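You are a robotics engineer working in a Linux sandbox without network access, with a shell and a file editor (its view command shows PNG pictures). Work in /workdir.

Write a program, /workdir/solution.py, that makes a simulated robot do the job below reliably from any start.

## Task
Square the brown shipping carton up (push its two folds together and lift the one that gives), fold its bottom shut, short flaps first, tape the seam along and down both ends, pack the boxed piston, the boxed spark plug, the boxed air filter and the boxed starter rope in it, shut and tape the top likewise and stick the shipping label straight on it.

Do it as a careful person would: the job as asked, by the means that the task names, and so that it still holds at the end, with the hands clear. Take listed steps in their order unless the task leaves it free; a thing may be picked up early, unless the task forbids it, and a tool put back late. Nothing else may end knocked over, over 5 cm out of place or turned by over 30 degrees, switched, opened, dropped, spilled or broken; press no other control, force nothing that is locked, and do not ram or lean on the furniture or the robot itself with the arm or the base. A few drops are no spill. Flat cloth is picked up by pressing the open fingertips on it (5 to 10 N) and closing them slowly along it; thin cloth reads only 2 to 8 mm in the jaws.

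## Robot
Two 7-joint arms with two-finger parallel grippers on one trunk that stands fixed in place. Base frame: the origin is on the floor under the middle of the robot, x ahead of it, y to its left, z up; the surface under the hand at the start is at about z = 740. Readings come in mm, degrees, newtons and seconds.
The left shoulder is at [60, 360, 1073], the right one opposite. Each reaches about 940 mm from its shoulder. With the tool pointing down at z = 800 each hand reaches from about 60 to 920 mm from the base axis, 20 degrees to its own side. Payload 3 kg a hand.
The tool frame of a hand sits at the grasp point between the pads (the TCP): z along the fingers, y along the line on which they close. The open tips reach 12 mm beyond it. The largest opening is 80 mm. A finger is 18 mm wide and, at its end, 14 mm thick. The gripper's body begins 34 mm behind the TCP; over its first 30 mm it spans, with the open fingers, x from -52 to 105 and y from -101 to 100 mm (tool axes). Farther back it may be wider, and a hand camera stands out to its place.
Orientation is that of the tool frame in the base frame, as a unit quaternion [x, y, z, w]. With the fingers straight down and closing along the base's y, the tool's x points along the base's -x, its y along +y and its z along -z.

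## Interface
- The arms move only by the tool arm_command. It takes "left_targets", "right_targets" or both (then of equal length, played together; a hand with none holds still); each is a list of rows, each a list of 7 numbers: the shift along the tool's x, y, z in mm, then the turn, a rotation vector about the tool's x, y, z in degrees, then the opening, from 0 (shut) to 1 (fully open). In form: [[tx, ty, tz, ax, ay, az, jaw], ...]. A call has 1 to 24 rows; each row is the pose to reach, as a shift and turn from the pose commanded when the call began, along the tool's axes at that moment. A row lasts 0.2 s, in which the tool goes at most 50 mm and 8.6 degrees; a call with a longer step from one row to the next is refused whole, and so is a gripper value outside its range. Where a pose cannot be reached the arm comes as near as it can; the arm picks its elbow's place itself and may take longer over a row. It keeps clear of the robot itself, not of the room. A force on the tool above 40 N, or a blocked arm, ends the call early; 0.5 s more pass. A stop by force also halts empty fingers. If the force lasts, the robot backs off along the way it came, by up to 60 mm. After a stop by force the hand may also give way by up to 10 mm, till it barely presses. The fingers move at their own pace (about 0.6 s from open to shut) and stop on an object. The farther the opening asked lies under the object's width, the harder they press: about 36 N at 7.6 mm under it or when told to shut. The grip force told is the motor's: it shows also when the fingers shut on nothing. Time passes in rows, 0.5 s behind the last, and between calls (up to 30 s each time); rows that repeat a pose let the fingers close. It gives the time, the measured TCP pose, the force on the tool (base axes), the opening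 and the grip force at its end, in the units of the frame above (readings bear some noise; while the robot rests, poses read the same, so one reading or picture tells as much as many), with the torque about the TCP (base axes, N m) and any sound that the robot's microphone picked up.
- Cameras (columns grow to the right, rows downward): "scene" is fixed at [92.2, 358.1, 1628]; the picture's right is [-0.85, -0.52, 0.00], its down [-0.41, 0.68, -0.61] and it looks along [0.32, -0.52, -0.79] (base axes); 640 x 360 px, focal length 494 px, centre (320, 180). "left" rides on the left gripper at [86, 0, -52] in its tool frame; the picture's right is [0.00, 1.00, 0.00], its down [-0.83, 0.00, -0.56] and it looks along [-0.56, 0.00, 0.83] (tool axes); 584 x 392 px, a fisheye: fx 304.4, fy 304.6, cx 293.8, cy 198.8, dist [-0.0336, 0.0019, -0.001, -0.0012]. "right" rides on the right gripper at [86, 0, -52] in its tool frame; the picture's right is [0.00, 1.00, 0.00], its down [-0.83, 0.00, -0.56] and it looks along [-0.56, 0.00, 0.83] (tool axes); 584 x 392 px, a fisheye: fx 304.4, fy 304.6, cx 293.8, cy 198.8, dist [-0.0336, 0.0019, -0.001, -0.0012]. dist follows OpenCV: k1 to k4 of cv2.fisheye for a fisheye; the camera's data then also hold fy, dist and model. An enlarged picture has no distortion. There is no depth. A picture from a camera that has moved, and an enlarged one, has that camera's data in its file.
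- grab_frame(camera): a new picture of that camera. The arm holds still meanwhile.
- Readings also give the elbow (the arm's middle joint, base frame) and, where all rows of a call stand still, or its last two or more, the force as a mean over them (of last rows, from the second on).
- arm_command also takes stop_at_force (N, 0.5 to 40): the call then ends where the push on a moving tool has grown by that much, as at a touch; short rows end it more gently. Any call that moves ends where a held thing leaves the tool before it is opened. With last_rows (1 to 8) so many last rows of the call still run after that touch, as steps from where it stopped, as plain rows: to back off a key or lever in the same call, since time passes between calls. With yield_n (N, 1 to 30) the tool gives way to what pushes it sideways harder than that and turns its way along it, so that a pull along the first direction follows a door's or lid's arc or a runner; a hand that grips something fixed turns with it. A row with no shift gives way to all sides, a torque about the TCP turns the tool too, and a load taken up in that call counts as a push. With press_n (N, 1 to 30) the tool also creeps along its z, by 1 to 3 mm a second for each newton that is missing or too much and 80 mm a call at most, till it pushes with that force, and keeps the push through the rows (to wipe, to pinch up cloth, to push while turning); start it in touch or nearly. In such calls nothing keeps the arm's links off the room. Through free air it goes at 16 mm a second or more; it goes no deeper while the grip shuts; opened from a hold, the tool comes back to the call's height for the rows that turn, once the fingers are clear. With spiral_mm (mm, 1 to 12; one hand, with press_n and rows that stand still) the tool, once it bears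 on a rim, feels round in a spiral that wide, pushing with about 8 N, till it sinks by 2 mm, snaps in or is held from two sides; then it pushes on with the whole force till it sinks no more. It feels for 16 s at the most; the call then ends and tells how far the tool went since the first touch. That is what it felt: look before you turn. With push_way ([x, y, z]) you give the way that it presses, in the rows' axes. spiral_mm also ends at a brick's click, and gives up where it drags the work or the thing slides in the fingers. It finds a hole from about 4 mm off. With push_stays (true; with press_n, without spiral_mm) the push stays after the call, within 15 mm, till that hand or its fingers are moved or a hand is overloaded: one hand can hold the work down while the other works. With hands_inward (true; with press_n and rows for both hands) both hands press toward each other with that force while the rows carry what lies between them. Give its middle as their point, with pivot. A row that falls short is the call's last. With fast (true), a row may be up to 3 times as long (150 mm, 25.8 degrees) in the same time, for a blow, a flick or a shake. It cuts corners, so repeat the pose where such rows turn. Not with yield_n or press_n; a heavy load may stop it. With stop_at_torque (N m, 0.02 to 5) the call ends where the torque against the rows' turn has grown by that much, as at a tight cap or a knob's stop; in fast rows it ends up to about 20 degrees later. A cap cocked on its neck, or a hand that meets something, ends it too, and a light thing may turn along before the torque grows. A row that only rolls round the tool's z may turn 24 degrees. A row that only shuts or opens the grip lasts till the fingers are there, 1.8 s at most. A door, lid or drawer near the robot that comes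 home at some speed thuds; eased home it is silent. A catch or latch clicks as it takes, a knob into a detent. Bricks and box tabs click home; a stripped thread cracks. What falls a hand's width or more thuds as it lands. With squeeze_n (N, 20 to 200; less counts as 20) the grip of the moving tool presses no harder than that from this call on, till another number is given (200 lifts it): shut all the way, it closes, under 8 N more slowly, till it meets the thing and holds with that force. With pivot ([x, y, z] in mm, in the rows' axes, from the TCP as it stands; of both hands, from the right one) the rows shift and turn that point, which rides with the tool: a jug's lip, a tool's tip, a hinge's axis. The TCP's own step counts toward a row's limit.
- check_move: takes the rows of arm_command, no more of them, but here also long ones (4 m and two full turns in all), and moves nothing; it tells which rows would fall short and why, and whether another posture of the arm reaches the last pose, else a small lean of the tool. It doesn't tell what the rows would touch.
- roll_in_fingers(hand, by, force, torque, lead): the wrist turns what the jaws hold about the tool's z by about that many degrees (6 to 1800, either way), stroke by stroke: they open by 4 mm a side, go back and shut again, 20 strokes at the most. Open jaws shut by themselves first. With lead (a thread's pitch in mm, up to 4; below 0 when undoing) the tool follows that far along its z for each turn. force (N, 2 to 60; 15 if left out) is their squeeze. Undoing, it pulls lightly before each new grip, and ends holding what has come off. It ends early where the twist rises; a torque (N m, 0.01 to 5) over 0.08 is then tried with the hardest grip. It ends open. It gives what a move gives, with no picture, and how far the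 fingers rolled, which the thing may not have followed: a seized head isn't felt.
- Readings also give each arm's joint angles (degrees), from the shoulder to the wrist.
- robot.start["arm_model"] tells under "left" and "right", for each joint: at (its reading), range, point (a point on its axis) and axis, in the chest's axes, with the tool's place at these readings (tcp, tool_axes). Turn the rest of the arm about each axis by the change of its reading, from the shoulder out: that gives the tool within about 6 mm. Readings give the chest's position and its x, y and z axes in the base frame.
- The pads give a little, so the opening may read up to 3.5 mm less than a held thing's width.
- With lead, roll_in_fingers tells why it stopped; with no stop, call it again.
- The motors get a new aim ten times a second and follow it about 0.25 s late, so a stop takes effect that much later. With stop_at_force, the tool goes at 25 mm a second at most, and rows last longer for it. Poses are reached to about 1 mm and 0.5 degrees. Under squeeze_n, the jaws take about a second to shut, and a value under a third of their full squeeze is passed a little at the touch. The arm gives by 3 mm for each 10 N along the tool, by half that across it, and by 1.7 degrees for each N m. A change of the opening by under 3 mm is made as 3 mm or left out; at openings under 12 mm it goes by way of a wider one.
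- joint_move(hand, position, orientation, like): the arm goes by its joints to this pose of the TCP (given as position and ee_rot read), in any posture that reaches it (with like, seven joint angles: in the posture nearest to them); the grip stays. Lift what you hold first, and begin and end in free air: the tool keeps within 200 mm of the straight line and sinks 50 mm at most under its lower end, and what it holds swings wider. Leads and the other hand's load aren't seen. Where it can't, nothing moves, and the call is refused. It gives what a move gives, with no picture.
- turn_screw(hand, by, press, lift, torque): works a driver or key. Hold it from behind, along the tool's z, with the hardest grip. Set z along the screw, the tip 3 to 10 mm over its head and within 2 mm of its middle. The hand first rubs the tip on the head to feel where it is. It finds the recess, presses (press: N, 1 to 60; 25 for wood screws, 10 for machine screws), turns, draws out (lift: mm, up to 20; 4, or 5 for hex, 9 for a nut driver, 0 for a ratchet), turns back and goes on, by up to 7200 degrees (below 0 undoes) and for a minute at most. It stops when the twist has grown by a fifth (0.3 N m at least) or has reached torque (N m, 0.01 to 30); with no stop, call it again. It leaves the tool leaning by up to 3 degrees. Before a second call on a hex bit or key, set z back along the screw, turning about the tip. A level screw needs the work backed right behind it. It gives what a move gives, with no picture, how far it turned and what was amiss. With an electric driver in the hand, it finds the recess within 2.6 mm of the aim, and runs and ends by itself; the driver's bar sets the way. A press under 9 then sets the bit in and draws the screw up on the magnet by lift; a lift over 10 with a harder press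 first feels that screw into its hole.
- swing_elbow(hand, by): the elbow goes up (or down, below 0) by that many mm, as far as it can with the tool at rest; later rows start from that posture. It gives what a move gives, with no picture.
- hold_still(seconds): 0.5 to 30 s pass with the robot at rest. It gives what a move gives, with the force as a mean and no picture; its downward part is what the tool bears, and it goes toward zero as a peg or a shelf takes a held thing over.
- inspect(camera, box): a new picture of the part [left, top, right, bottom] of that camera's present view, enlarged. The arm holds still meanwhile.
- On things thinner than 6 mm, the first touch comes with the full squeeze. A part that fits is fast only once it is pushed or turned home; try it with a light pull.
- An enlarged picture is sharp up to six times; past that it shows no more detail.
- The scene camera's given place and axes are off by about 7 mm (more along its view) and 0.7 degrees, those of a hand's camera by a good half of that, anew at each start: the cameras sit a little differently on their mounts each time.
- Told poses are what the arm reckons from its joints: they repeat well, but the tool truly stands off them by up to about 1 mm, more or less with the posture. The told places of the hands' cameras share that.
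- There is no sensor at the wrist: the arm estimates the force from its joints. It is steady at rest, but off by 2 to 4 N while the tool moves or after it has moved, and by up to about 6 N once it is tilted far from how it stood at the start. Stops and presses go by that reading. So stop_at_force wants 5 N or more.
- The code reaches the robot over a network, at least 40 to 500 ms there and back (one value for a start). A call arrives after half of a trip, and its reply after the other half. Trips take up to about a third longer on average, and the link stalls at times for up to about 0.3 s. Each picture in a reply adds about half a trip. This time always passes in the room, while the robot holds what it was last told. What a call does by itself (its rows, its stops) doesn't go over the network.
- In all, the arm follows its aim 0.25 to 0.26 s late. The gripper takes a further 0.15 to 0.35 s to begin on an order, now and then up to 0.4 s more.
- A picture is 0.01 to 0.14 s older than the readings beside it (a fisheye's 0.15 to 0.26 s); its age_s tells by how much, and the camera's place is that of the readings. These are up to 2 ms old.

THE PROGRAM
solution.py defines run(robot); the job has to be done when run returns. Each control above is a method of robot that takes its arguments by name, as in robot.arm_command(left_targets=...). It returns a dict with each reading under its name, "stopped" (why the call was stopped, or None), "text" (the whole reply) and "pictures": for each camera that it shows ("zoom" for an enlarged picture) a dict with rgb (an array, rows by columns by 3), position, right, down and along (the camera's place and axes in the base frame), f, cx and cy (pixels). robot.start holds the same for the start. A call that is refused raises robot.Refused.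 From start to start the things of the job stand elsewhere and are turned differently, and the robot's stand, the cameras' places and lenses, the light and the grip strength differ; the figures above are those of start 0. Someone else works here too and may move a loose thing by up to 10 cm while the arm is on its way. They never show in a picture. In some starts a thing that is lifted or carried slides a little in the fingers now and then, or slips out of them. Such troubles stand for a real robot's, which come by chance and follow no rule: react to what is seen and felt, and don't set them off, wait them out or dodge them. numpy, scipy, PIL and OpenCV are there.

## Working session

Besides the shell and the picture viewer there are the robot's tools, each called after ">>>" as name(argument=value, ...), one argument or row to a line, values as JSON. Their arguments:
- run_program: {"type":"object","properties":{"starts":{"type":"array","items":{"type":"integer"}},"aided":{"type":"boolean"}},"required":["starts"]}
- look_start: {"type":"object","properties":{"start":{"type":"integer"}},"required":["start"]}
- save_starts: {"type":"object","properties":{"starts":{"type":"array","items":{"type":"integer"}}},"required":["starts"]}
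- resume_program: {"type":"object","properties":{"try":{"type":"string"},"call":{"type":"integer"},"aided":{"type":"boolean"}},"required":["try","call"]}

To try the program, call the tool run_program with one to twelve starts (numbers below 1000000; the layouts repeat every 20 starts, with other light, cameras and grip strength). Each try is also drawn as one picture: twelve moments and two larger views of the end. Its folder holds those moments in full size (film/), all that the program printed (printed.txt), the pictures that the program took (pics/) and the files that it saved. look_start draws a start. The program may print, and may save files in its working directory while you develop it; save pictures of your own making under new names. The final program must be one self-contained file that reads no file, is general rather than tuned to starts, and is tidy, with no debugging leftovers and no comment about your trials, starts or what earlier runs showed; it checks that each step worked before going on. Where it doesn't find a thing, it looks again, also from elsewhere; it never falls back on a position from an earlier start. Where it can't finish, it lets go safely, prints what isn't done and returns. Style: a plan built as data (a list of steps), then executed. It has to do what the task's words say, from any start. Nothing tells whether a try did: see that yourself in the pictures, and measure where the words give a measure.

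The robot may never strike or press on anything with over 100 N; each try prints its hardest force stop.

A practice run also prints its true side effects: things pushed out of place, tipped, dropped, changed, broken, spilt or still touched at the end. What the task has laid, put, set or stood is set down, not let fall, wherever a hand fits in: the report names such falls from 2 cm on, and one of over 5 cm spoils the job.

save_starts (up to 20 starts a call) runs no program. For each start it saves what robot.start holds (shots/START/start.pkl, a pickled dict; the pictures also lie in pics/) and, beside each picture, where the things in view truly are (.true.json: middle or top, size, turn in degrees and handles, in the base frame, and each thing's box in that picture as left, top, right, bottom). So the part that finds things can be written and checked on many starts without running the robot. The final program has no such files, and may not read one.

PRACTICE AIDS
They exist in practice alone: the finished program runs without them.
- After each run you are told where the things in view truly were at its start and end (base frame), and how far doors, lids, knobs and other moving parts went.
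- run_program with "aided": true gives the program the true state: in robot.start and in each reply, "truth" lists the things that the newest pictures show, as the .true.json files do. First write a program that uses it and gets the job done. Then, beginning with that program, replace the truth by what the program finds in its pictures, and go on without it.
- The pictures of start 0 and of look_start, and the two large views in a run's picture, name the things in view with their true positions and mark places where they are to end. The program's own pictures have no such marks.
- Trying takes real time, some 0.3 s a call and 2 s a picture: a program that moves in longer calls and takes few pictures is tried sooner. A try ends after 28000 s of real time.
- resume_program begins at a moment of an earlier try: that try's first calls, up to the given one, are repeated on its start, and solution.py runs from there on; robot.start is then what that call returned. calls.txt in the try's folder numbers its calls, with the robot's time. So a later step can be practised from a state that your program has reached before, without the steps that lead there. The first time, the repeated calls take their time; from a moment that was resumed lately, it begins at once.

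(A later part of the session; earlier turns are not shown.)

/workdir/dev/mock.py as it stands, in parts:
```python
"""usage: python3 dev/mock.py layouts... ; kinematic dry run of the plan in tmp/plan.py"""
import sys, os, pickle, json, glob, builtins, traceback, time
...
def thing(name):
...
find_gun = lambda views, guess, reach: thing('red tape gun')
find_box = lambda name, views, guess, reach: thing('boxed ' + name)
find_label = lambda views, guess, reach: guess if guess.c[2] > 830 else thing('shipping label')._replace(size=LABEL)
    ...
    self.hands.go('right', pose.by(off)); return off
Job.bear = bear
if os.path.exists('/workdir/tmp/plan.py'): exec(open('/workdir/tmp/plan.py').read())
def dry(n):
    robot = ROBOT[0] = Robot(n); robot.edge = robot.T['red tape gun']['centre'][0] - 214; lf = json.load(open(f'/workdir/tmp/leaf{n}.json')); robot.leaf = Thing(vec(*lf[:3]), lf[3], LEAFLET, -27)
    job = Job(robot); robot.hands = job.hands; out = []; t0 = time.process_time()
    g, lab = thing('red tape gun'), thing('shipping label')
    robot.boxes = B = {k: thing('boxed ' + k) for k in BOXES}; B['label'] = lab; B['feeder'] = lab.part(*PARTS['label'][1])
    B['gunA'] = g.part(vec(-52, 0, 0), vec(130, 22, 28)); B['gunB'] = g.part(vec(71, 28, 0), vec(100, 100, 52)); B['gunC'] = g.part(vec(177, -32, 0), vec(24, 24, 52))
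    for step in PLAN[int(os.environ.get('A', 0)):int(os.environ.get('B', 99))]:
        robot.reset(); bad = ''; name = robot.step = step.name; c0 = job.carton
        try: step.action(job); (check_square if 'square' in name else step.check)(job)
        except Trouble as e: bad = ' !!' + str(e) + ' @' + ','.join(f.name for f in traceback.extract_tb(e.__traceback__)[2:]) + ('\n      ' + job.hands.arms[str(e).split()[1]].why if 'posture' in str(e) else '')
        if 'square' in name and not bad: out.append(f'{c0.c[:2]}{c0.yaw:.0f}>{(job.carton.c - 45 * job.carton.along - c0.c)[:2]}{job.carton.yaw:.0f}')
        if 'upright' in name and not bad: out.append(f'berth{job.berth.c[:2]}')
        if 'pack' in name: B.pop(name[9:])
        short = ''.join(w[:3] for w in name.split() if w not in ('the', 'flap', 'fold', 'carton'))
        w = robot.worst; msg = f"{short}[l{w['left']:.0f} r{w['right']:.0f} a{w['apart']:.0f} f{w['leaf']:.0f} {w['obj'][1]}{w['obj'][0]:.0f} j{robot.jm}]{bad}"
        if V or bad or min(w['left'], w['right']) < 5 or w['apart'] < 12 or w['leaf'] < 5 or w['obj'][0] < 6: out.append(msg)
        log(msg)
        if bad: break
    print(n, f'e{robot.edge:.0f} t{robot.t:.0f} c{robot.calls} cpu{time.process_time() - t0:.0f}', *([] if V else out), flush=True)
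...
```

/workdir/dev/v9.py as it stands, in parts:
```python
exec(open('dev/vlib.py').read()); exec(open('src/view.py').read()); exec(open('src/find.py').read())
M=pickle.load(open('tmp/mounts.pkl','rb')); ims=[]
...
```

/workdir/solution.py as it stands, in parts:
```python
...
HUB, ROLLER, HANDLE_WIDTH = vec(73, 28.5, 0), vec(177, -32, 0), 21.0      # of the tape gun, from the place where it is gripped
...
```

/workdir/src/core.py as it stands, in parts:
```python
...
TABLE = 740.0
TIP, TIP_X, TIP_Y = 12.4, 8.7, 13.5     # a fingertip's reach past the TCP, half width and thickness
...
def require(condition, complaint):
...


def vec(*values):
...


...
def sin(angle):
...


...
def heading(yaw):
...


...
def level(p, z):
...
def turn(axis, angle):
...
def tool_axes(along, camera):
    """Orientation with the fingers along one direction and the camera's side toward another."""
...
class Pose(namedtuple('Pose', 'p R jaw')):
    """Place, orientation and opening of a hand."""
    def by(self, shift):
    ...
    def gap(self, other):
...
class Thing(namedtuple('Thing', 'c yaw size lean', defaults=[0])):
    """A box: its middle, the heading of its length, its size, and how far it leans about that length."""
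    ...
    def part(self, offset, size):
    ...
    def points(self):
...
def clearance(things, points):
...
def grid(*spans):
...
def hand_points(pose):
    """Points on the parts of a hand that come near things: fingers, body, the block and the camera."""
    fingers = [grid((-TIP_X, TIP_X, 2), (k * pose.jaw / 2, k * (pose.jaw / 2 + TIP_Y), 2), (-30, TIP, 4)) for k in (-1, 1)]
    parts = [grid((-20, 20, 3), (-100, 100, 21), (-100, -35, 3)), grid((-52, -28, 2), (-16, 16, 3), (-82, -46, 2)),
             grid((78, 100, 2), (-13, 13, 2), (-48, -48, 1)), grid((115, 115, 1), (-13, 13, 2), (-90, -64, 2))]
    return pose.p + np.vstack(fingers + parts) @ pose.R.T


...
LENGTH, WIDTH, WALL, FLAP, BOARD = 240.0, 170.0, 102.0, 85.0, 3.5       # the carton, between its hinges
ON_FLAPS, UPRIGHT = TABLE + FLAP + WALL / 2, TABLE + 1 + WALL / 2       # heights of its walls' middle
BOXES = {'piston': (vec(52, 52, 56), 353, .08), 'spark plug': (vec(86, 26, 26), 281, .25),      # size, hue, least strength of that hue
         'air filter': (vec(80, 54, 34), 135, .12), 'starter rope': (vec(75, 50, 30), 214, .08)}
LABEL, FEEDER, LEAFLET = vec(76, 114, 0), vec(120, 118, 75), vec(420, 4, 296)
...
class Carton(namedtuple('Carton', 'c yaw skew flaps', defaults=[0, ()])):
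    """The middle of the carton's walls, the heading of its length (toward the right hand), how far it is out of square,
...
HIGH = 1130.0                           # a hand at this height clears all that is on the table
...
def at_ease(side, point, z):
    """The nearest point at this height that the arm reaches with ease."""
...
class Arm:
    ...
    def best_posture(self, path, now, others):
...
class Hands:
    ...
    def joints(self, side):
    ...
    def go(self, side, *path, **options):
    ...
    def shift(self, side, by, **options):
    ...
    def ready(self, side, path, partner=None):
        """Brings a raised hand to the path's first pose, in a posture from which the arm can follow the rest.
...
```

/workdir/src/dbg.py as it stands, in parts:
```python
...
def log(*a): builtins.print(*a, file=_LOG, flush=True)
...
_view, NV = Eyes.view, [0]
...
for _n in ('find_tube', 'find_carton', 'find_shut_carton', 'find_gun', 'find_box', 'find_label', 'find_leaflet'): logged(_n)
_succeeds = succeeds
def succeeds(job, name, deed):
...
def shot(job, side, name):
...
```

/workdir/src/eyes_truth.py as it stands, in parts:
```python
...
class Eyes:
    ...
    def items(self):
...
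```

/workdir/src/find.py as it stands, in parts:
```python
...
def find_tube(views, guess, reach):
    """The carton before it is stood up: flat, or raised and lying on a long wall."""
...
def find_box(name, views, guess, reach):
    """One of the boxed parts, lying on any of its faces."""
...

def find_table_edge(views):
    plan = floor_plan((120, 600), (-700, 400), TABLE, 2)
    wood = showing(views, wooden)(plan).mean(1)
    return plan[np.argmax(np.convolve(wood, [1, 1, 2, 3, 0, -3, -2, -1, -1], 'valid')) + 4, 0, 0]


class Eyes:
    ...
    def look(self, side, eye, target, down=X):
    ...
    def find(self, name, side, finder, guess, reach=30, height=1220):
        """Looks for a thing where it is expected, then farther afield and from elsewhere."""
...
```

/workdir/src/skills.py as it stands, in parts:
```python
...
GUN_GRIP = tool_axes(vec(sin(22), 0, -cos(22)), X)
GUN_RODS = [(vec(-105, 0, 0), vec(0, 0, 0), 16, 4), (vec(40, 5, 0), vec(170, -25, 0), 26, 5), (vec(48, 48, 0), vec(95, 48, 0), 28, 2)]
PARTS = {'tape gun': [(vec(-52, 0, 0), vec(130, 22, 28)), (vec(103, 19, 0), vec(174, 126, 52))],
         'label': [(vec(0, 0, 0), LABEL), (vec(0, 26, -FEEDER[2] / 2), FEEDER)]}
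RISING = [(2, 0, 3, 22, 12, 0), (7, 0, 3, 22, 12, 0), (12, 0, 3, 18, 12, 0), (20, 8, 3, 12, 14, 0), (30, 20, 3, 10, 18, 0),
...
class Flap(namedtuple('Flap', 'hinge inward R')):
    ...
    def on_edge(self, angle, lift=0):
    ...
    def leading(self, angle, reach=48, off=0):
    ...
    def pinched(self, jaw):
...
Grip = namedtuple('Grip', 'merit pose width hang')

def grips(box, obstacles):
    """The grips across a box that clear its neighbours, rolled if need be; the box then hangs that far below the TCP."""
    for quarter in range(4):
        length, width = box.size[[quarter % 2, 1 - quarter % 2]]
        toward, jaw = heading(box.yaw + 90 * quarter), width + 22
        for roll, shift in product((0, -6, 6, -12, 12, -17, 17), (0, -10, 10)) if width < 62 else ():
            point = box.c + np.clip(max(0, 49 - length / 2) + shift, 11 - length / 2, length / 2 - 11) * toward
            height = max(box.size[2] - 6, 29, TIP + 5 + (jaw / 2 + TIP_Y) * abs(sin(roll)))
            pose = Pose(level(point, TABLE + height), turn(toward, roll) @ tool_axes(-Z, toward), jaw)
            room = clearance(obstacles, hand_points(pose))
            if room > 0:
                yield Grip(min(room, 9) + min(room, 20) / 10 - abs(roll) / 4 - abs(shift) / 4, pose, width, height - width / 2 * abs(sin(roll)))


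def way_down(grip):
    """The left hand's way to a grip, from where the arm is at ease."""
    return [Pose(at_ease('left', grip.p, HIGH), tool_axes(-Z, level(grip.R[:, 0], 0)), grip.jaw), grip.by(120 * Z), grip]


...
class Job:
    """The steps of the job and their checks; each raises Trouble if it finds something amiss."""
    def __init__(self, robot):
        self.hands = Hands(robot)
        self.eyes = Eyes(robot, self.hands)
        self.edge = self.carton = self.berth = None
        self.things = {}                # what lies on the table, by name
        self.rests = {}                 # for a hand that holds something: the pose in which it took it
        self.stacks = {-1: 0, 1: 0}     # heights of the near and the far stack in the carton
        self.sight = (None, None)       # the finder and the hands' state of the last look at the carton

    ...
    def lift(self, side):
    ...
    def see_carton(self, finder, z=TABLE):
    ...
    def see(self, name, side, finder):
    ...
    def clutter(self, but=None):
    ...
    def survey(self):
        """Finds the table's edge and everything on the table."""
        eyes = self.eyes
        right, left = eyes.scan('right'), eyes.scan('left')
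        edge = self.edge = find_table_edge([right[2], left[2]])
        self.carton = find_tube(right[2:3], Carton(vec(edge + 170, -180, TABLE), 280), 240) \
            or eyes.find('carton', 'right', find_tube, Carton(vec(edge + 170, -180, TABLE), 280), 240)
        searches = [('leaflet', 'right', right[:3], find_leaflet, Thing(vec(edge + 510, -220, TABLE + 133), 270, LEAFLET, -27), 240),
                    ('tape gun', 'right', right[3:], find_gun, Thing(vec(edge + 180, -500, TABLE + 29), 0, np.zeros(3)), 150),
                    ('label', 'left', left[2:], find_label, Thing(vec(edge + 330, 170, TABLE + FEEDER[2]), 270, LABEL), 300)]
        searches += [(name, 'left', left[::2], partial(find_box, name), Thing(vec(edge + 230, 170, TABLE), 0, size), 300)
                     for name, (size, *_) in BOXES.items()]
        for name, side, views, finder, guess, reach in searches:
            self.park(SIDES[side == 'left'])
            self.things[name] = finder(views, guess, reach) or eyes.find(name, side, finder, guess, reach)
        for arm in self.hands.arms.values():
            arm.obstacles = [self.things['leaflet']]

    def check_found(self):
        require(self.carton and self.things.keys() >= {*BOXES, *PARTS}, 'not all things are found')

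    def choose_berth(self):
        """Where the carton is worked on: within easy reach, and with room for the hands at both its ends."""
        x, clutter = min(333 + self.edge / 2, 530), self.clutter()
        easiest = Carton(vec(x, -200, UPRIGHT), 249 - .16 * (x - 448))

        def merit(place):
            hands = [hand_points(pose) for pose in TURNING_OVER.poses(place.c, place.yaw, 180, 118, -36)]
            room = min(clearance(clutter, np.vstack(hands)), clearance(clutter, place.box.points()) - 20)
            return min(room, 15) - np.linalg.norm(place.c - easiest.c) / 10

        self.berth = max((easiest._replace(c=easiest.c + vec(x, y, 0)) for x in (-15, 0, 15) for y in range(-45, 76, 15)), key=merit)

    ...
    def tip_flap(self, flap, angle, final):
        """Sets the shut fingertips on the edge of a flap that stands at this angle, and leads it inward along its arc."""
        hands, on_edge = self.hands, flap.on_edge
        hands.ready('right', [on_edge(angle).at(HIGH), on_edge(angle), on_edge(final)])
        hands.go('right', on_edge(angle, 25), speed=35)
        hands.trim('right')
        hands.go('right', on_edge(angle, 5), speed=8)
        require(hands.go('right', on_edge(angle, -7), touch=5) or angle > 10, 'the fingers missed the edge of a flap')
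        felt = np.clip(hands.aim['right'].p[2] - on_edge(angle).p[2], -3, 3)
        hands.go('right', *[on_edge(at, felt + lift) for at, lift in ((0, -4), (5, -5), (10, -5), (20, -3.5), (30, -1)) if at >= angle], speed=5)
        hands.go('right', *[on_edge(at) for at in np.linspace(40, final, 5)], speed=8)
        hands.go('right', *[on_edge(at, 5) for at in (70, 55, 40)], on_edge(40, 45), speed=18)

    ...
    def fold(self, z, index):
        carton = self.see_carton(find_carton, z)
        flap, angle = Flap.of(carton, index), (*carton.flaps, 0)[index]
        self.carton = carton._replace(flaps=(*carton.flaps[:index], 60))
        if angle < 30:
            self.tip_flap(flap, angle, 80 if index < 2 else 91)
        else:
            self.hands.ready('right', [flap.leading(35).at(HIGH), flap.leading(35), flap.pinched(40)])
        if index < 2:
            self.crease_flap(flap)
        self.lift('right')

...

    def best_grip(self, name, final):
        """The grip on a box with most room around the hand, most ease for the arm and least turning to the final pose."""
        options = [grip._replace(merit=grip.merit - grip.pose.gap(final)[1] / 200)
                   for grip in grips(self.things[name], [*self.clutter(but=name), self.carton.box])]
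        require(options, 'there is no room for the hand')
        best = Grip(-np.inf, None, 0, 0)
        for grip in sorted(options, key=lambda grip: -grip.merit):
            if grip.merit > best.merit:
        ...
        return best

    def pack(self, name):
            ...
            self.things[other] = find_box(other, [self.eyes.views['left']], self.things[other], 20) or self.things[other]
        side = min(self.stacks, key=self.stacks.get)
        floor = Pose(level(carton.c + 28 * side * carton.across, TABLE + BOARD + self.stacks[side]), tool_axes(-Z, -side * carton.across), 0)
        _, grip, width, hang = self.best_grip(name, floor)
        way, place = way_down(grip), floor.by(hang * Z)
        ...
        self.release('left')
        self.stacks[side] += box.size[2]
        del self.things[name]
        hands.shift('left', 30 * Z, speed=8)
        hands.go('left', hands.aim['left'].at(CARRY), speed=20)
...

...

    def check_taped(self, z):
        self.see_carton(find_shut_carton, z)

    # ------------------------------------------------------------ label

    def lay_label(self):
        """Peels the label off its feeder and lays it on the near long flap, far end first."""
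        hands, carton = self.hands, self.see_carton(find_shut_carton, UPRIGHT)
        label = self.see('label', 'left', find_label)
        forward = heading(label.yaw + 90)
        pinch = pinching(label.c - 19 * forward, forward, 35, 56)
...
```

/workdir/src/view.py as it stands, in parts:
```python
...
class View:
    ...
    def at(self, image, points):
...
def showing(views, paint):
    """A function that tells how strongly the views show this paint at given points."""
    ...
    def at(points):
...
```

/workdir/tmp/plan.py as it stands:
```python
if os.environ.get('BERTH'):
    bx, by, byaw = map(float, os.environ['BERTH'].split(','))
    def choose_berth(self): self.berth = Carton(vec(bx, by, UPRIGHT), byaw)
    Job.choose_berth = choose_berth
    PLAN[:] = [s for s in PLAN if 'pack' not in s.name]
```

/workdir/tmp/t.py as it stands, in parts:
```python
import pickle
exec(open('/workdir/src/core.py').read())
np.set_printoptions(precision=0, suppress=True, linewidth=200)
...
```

View /workdir/tmp/a.png

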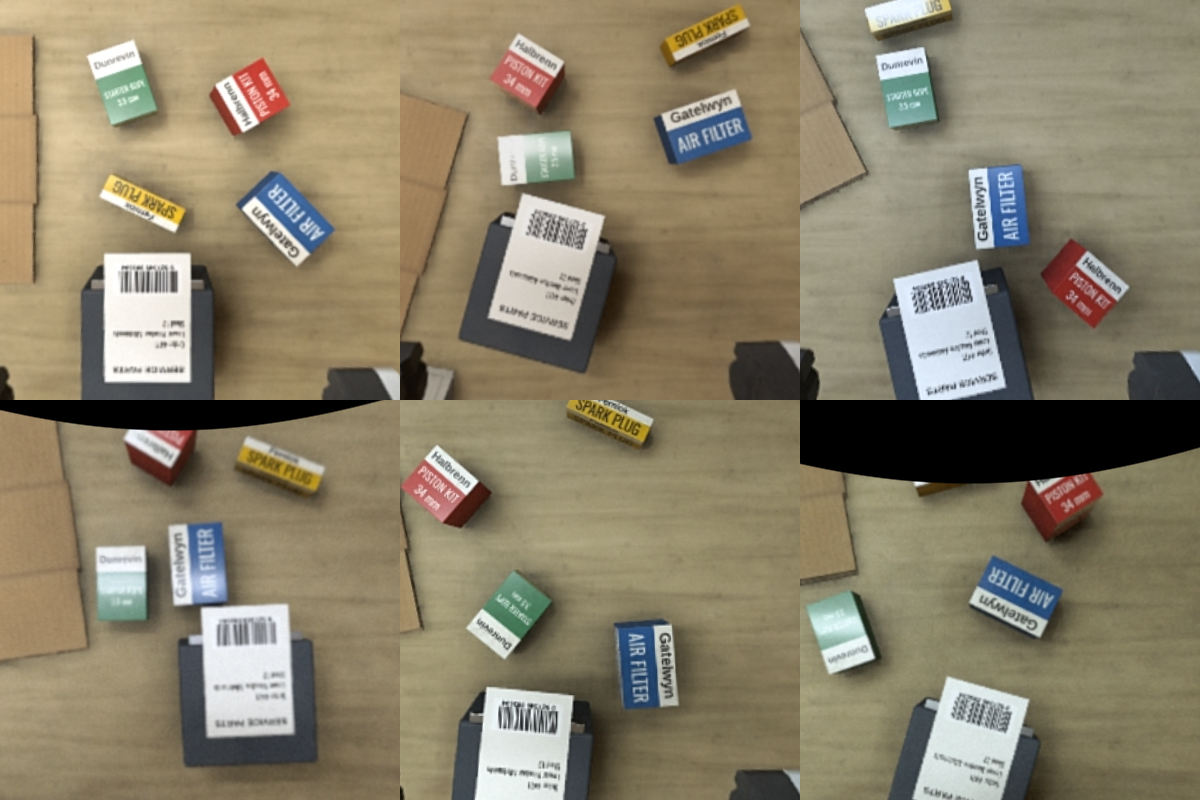

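```bash
cd /workdir && python3 - <<'EOF'
s=open('src/skills.py').read()
s=s.replace("'label': [(vec(0, 0, 0), LABEL), (vec(0, 26, -FEEDER[2] / 2), FEEDER)]}","'label': [(-FEEDER[2] / 2 * Z, LABEL + FEEDER[2] * Z), (vec(0, 26, -FEEDER[2] / 2), FEEDER)]}")
a=s.index("def grips("); b=s.index("def way_down(")
s=s[:a]+'''def grips(box, obstacles):
    """The grips across a box that clear its neighbours, rolled if need be; the box then hangs that far below the TCP."""
    for quarter, roll in product(range(4), (0, -6, 6, -12, 12, -17, 17)):
        length, width = box.size[[quarter % 2, 1 - quarter % 2]]
        toward, jaw = heading(box.yaw + 90 * quarter), width + 22
        point = box.c + np.clip(49 - length / 2, 0, length / 2 - 11) * toward
        height = max(box.size[2] - 6, 29, TIP + 5 + (jaw / 2 + TIP_Y) * abs(sin(roll)))
        pose = Pose(level(point, TABLE + height), turn(toward, roll) @ tool_axes(-Z, toward), jaw)
        room = clearance(obstacles, hand_points(pose))
        if jaw < 84 and room > 6:
            yield Grip(min(room, 20) / 4 - abs(roll) / 4, pose, width, height - width / 2 * abs(sin(roll)))


'''+s[b:]
a=s.index("    def best_grip("); b=s.index("        side = min(self.stacks")
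s=s[:a]+'''    def see_boxes(self, name):
        """Looks at this box and its neighbours; returns what is around it."""
        self.see(name, 'left', partial(find_box, name))
        for other in BOXES.keys() & self.things.keys() - {name}:
            self.things[other] = find_box(other, [self.eyes.views['left']], self.things[other], 20) or self.things[other]
        return [*self.clutter(but=name), self.carton.box]

    def draw_clear(self, name, obstacles):
        """Drags a box under the shut fingertips to where the hand has room to take it."""
        hands, box = self.hands, self.things[name]

        def merit(way):
            goal = box._replace(c=box.c + way)
            free = min(clearance(obstacles, box.points() + k * way) for k in (.3, .6, 1))
            best = max((grip.merit for grip in grips(goal, obstacles)), default=-9)
            return best - max(0, 8 - free, self.edge + 60 - goal.c[0]) - np.linalg.norm(way) / 25

        way = max((length * heading(yaw) for length in (25, 45, 70) for yaw in range(0, 360, 30)), key=merit)
        tops = [Pose(box.c + (box.size[2] / 2 + TIP) * Z, tool_axes(-Z, heading(yaw)), 0) for yaw in range(90, 271, 15)]
        top = max(tops, key=lambda pose: min(20, *(clearance(obstacles, hand_points(pose.by(k * way))) for k in (0, 1))))
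        hands.ready('left', [*way_down(top), top.by(way)])
        hands.go('left', top.by(120 * Z), top.by(20 * Z), speed=30)
        require(hands.go('left', top.by(-8 * Z), touch=6), f'the fingers missed the {name}')
        self.things[name] = box._replace(c=box.c + way)
        hands.shift('left', way - 2 * Z, speed=5)
        hands.shift('left', 25 * Z, speed=8)
        self.lift('left')

    def best_grip(self, name, obstacles, final):
        """The grip on a box with most room around the hand, most ease for the arm and least turning to the final pose."""
        options = [grip._replace(merit=grip.merit - grip.pose.gap(final)[1] / 200) for grip in grips(self.things[name], obstacles)]
        require(options, 'there is no room for the hand')
        best = Grip(-np.inf, None, 0, 0)
        for grip in sorted(options, key=lambda grip: -grip.merit):
            if grip.merit > best.merit:
                ease = self.hands.arms['left'].best_posture(way_down(grip.pose), self.hands.joints('left'), [None] * 3)[1]
                best = max(best, grip._replace(merit=grip.merit - max(0, 8 - ease)), key=lambda grip: grip.merit)
        return best

    def pack(self, name):
        """Sets a box on the lower of two stacks in the carton's middle, where the short flaps pass them."""
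        hands, carton = self.hands, self.see_carton(find_carton, UPRIGHT)
        obstacles = self.see_boxes(name)
        if not any(grips(self.things[name], obstacles)):
            self.draw_clear(name, obstacles)
            obstacles = self.see_boxes(name)
'''+s[b:]
s=s.replace("self.best_grip(name, floor)","self.best_grip(name, obstacles, floor)")
s=s.replace("""        self.stacks[side] += box.size[2]
        del self.things[name]
""","""        self.stacks[side] += self.things.pop(name).size[2]
""")
s=s.replace('''    def check_taped(self, z):
        self.see_carton(find_shut_carton, z)
''','''    def check_taped(self, z):
        """Sees that the flaps stay shut, and that the tape runs along the seam and down both ends."""
        views = {}
        for side, k in (('right', 1), ('left', -1)):
            end = self.carton.top + k * LENGTH / 2 * self.carton.along
            views[k] = self.eyes.look(side, at_ease(side, end + k * 250 * self.carton.along, HIGH + 20), end)
        carton = self.see_carton(find_shut_carton, z)
        views[0] = self.eyes.views['right']
        shown = taped_parts(views, carton)
''')
s=s.replace("""        self.edge = self.carton = self.berth = None
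""","""        self.edge = self.berth = None
        self.carton = Carton(vec(500, -180, TABLE), 280)
""")
a=s.index("        self.carton = find_tube(right[2:3]"); b=s.index("        searches += ")
s=s[:a]+'''        searches = [('carton', 'right', right[2:3], find_tube, Carton(vec(edge + 170, -180, TABLE), 280), 240),
                    ('tape gun', 'right', right[3:], find_gun, Thing(vec(edge + 180, -500, TABLE + 29), 0, np.zeros(3)), 150),
                    ('label', 'left', left[2:], find_label, Thing(vec(edge + 330, 170, TABLE + FEEDER[2]), 270, LABEL), 300)]
'''+s[b:]
s=s.replace("""                     for name, (size, *_) in BOXES.items()]
""","""                     for name, (size, *_) in BOXES.items()]
        searches += [('leaflet', 'right', right[:3], find_leaflet, Thing(vec(edge + 510, -220, TABLE + 133), 270, LEAFLET, -27), 240)]
""")
s=s.replace("""        for arm in self.hands.arms.values():
            arm.obstacles""","""        self.carton = self.things.pop('carton')
        for arm in self.hands.arms.values():
            arm.obstacles""")
s=s.replace("require(self.carton and self.things.keys() >= {*BOXES, *PARTS}, 'not all things are found')","require(self.things.keys() == {*BOXES, *PARTS, 'leaflet'}, 'not all things are found')")
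open('src/skills.py','w').write(s)
s=open('src/find.py').read()
s=s.replace('''def find_table_edge(views):''','''def taped_parts(views, carton):
    """How much of the seam (0) and of the upper part of each end wall (1, -1) these views show taped."""
    end = LENGTH / 2 + BOARD
    strips = {k: grid((k * end, k * end, 1), (-12, 12, 3), (-36, -8, 5)) if k else grid((-110, 110, 23), (-12, 12, 3), (0, 0, 1)) for k in views}
    return {k: showing([views[k]], orange)(carton.top + strips[k] @ turn(Z, carton.yaw).T).mean() for k in views}


def find_table_edge(views):''')
open('src/find.py','w').write(s)
s=open('src/core.py').read()
s=s.replace("grid((-TIP_X, TIP_X, 2), (k * pose.jaw","grid((-TIP_X, TIP_X, 3), (k * pose.jaw")
open('src/core.py','w').write(s)
s=open('dev/mock.py').read()
s=s.replace("find_box = lambda name, views, guess, reach: thing('boxed ' + name)","find_box = lambda name, views, guess, reach: thing('boxed ' + name) if reach > 60 else guess\ntaped_parts = lambda views, carton: {k: 1 for k in views}")
s=s.replace("B['label'] = lab;","B['label'] = lab.part(*PARTS['label'][0]);")
s=s.replace("if 'pack' in name: B.pop(name[9:])","if 'pack' in name: B.pop(name[9:]); out += ['DRAG ' + name[9:]] * len(DRAGS); DRAGS.clear()")
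s=s.replace("Job.bear = bear","Job.bear = bear\nDRAGS, _dc = [], Job.draw_clear\ndef draw_clear(self, *a): DRAGS.append(1); _dc(self, *a)\nJob.draw_clear = draw_clear")
s=s.replace("min(w['left'], w['right']) < 5 or w['apart'] < 12","min(w['left'], w['right']) < 2.5 or w['apart'] < 2")
open('dev/mock.py','w').write(s)
s=open('src/dbg.py').read()
s=s.replace("_succeeds = succeeds","""_tp = taped_parts
def taped_parts(*a): r = _tp(*a); log('   taped', {k: round(float(v), 2) for k, v in r.items()}); return r
def after(name, side):
    f = getattr(Job, name)
    def g(self, *a): r = f(self, *a); shot(self, side, f'{name}{NV[0]}'); T = self.hands.robot.T.get('red tape gun'); p = self.hands.pose('right'); log('   gun in hand', T and ((vec(*T['centre']) - p.p) @ p.R @ GUN_GRIP.T, T['yaw'], T['tilt'])); return r
    setattr(Job, name, g)
for _n in ('take_gun', 'hold_shut', 'roll_tape'): after(_n, 'right')
_succeeds = succeeds""")
open('src/dbg.py','w').write(s)
EOF
echo > tmp/plan.py; dev/mall 330 | sed 's/ t[0-9]* c[0-9]* cpu[0-9]*//; s/\. / /g; s/\.]/]/g'
```

```text
0 e280 [ 421 -218]271>[30 30]271 berth[ 473 -200]
1 e280 [ 385 -178]280>[60  0]272 berth[ 473 -200]
2 e230 [ 413 -197]279>[45  0]266 secshobot[l14 r32 a207 f190 r:feeder162 j0] !!out of reach @crease_flap,shift,go,move
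3 e330 [ 517 -138]278>[-75 -15]260 berth[ 498 -200] DRAG air filter
4 e380 [ 579 -206]263>[0 0]263 squup[l15 r16 a138 f140 r:gunB3 j0] berth[ 523 -200]
5 e280 [ 390 -152]270>[45  0]272 squup[l14 r14 a64 f150 l:piston4 j2] berth[ 473 -200]
6 e330 [ 561 -156]350>[  0 -15]266 squup[l22 r9 a26 f2 l:piston19 j1] berth[ 498 -200]
7 e430 [ 630 -130]270>[-15   0]266 stabotup[l33 r56 a338 f409 l:piston322 j0] !!the left arm has no posture for this @transport,approach,ready
      -1: wall=46 wall=10 wall=16 wall=22 wall=19 q2=27 elbz=7 elbz=10 elbz=6 elbz=4 elbz=2 elbz=9 wall=52 q0=[-44   7  76 107  -7  71 -55]
8 e280 [ 471 -199]262>[15  0]260 squup[l21 r22 a80 f108 r:gunB3 j2] berth[ 473 -200]
9 e380 [ 561 -173]241>[0 0]266 berth[ 523 -200]
10 e330 [ 476 -167]258>[0 0]258 berth[ 498 -200]
11 e330 [568 -65]287>[-15 -15]278 berth[ 498 -155] taptop[l2 r19 a3 f109 r:feeder187 j4]
12 e380 [ 565 -184]297>[0 0]278 berth[ 523 -200] DRAG spark plug pacspaplu[l17 r36 a121 f235 l:starter rope1 j3]
13 e380 [ 580 -180]270>[0 0]270 berth[ 523 -200] DRAG spark plug pacspaplu[l24 r36 a121 f207 l:label1 j1]
14 e380 [ 663 -184]266>[-45   0]266 berth[ 523 -200]
15 e380 [ 539 -165]257>[30 30]254 berth[ 523 -200]
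16 e280 [ 422 -222]265>[45 30]265 berth[ 473 -200]
17 e380 [ 494 -177]276>[0 0]260 berth[ 523 -200]
18 e380 [ 565 -215]282>[30  0]278 squup[l22 r17 a82 f102 r:gunB-6 j2] berth[ 523 -200]
19 e380 [ 600 -174]253>[-15   0]272 berth[ 523 -200] DRAG starter rope pacstarop[l10 r36 a137 f201 l:label5 j3]
```

```bash
cd /workdir && python3 - <<'EOF'
s=open('src/skills.py').read()
s=s.replace("[(vec(-52, 0, 0), vec(130, 22, 28)), (vec(103, 19, 0), vec(174, 126, 52))],","[(vec(-52, 0, 0), vec(130, 22, 28)), (vec(150, -15, 0), vec(80, 60, 52)), (HUB, vec(108, 56, 52)), (HUB, vec(56, 108, 52))],")
s=s.replace("""        x, clutter = min(333 + self.edge / 2, 530), self.clutter()
        easiest = Carton(vec(x, -200, UPRIGHT), 249 - .16 * (x - 448))""","""        x, y, yaw = (np.interp(self.edge, (230, 330, 430), values) for values in ((448, 498, 532), (-200, -200, -180), (249, 241, 236)))
        easiest, clutter = Carton(vec(x, y, UPRIGHT), yaw), self.clutter()""")
s=s.replace("""        hands.ready('right', [on_edge(angle).at(HIGH), on_edge(angle), on_edge(final)])
""","")
s=s.replace("""        if angle < 30:
            self.tip_flap(flap, angle, 80 if index < 2 else 91)
        else:
            self.hands.ready('right', [flap.leading(35).at(HIGH), flap.leading(35), flap.pinched(40)])
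""","""        first, last = flap.on_edge(angle) if angle < 30 else flap.leading(35), flap.pinched(40) if index < 2 else flap.on_edge(90)
        self.hands.ready('right', [first.at(HIGH), first, flap.on_edge(80), last, last.at(HIGH)])
        if angle < 30:
            self.tip_flap(flap, angle, 80 if index < 2 else 91)
""")
open('src/skills.py','w').write(s)
s=open('dev/mock.py').read()
s=s.replace("B['gunB'] = g.part(vec(71, 28, 0), vec(100, 100, 52));","B.update({f'gunB{k}': g.part(HUB, vec(106, 28, 52))._replace(yaw=30 * k) for k in range(6)});")
open('dev/mock.py','w').write(s)
EOF
export OMP_NUM_THREADS=1 OPENBLAS_NUM_THREADS=1; (python3 dev/mock.py 2 4 7 > tmp/m1 2>&1 & B=3 python3 dev/mock.py 0 1 3 5 6 8 9 10 11 12 13 14 15 16 17 18 19 > tmp/m2 2>&1; wait); cat tmp/m1 tmp/m2 | sed 's/ t[0-9]* c[0-9]* cpu[0-9]*//; s/\. / /g; s/\.]/]/g' | cut -c1-300
```

```text
2 e230 [ 413 -197]279>[45  0]266 berth[ 448 -200]
4 e380 [ 579 -206]263>[0 0]263 squup[l15 r16 a138 f140 r:gunB23 j0] berth[ 515 -190]
7 e430 [ 630 -130]270>[-15   0]266 berth[ 532 -180]
0 e280 [ 421 -218]271>[15 15]271 squup[l12 r16 a70 f137 r:gunB35 j3]
1 e280 [ 385 -178]280>[60  0]272
3 e330 [ 517 -138]278>[-75 -15]260
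5 e280 [ 390 -152]270>[ 45 -15]272 squup[l13 r14 a65 f148 r:gunB23 j2]
6 e330 [ 561 -156]350>[  0 -15]266 squup[l22 r9 a26 f2 l:piston19 j1]
8 e280 [ 471 -199]262>[-30 -15]272 squup[l11 r21 a72 f153 r:gunB23 j2]
9 e380 [ 561 -173]241>[0 0]266
10 e330 [ 476 -167]258>[0 0]258
11 e330 [568 -65]287>[-15 -15]278
12 e380 [ 565 -184]297>[0 0]278
13 e380 [ 580 -180]270>[0 0]270
14 e380 [ 663 -184]266>[-45   0]266
15 e380 [ 539 -165]257>[0 0]257 squup[l16 r22 a123 f171 r:gunB53 j1]
16 e280 [ 422 -222]265>[30 30]260 squup[l20 r16 a73 f116 r:gunB44 j2]
17 e380 [ 494 -177]276>[0 0]260
18 e380 [ 565 -215]282>[30  0]278 squup[l22 r17 a82 f102 r:gunB4-5 j2]
19 e380 [ 600 -174]253>[-15   0]272
```

```bash
cd /workdir && wc -l src/*.py && cat src/mk
```

```text
  383 src/core.py
  116 src/dbg.py
   45 src/eyes_truth.py
  142 src/find.py
   53 src/plan.py
  625 src/skills.py
  290 src/view.py
 1654 total
#!/usr/bin/env python3
"""src/mk [-f] [try first_step] [-l last_step] [-x extra.py]: builds solution.py (-f: final, without the development part)"""
import sys, os, pickle, base64, glob, py_compile
os.chdir('/workdir'); a = sys.argv[1:]
def opt(flag):
    if flag in a: i = a.index(flag); v = a[i + 1]; del a[i:i + 2]; return v
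last, extra = opt('-l'), opt('-x')
s = '\n\n\n'.join(open(f'src/{f}.py').read().strip('\n') for f in ('core', 'view', 'find', 'skills', 'plan')) + '\n'
if '-f' not in a:
    state, first, call = '', 0, 0
    if a:
        d = glob.glob(f'runs/{a[0]}*')[0]; first = int(a[1]); call, st = pickle.load(open(f'{d}/s{first:02d}.pkl', 'rb')); state = base64.b64encode(pickle.dumps(st)).decode()
        print('resume', os.path.basename(d), call)
    s += '\n' + open('dev/model.py').read() + f'\nSTATE, FIRST, LAST, CALL0 = {state!r}, {first}, {int(last) + 1 if last else None}, {call}\n' + open('src/dbg.py').read()
    if extra: s += '\n' + open(extra).read()
open('solution.py', 'w').write(s); py_compile.compile('solution.py', doraise=True); print('ok', s.count('\n'), 'lines')
```

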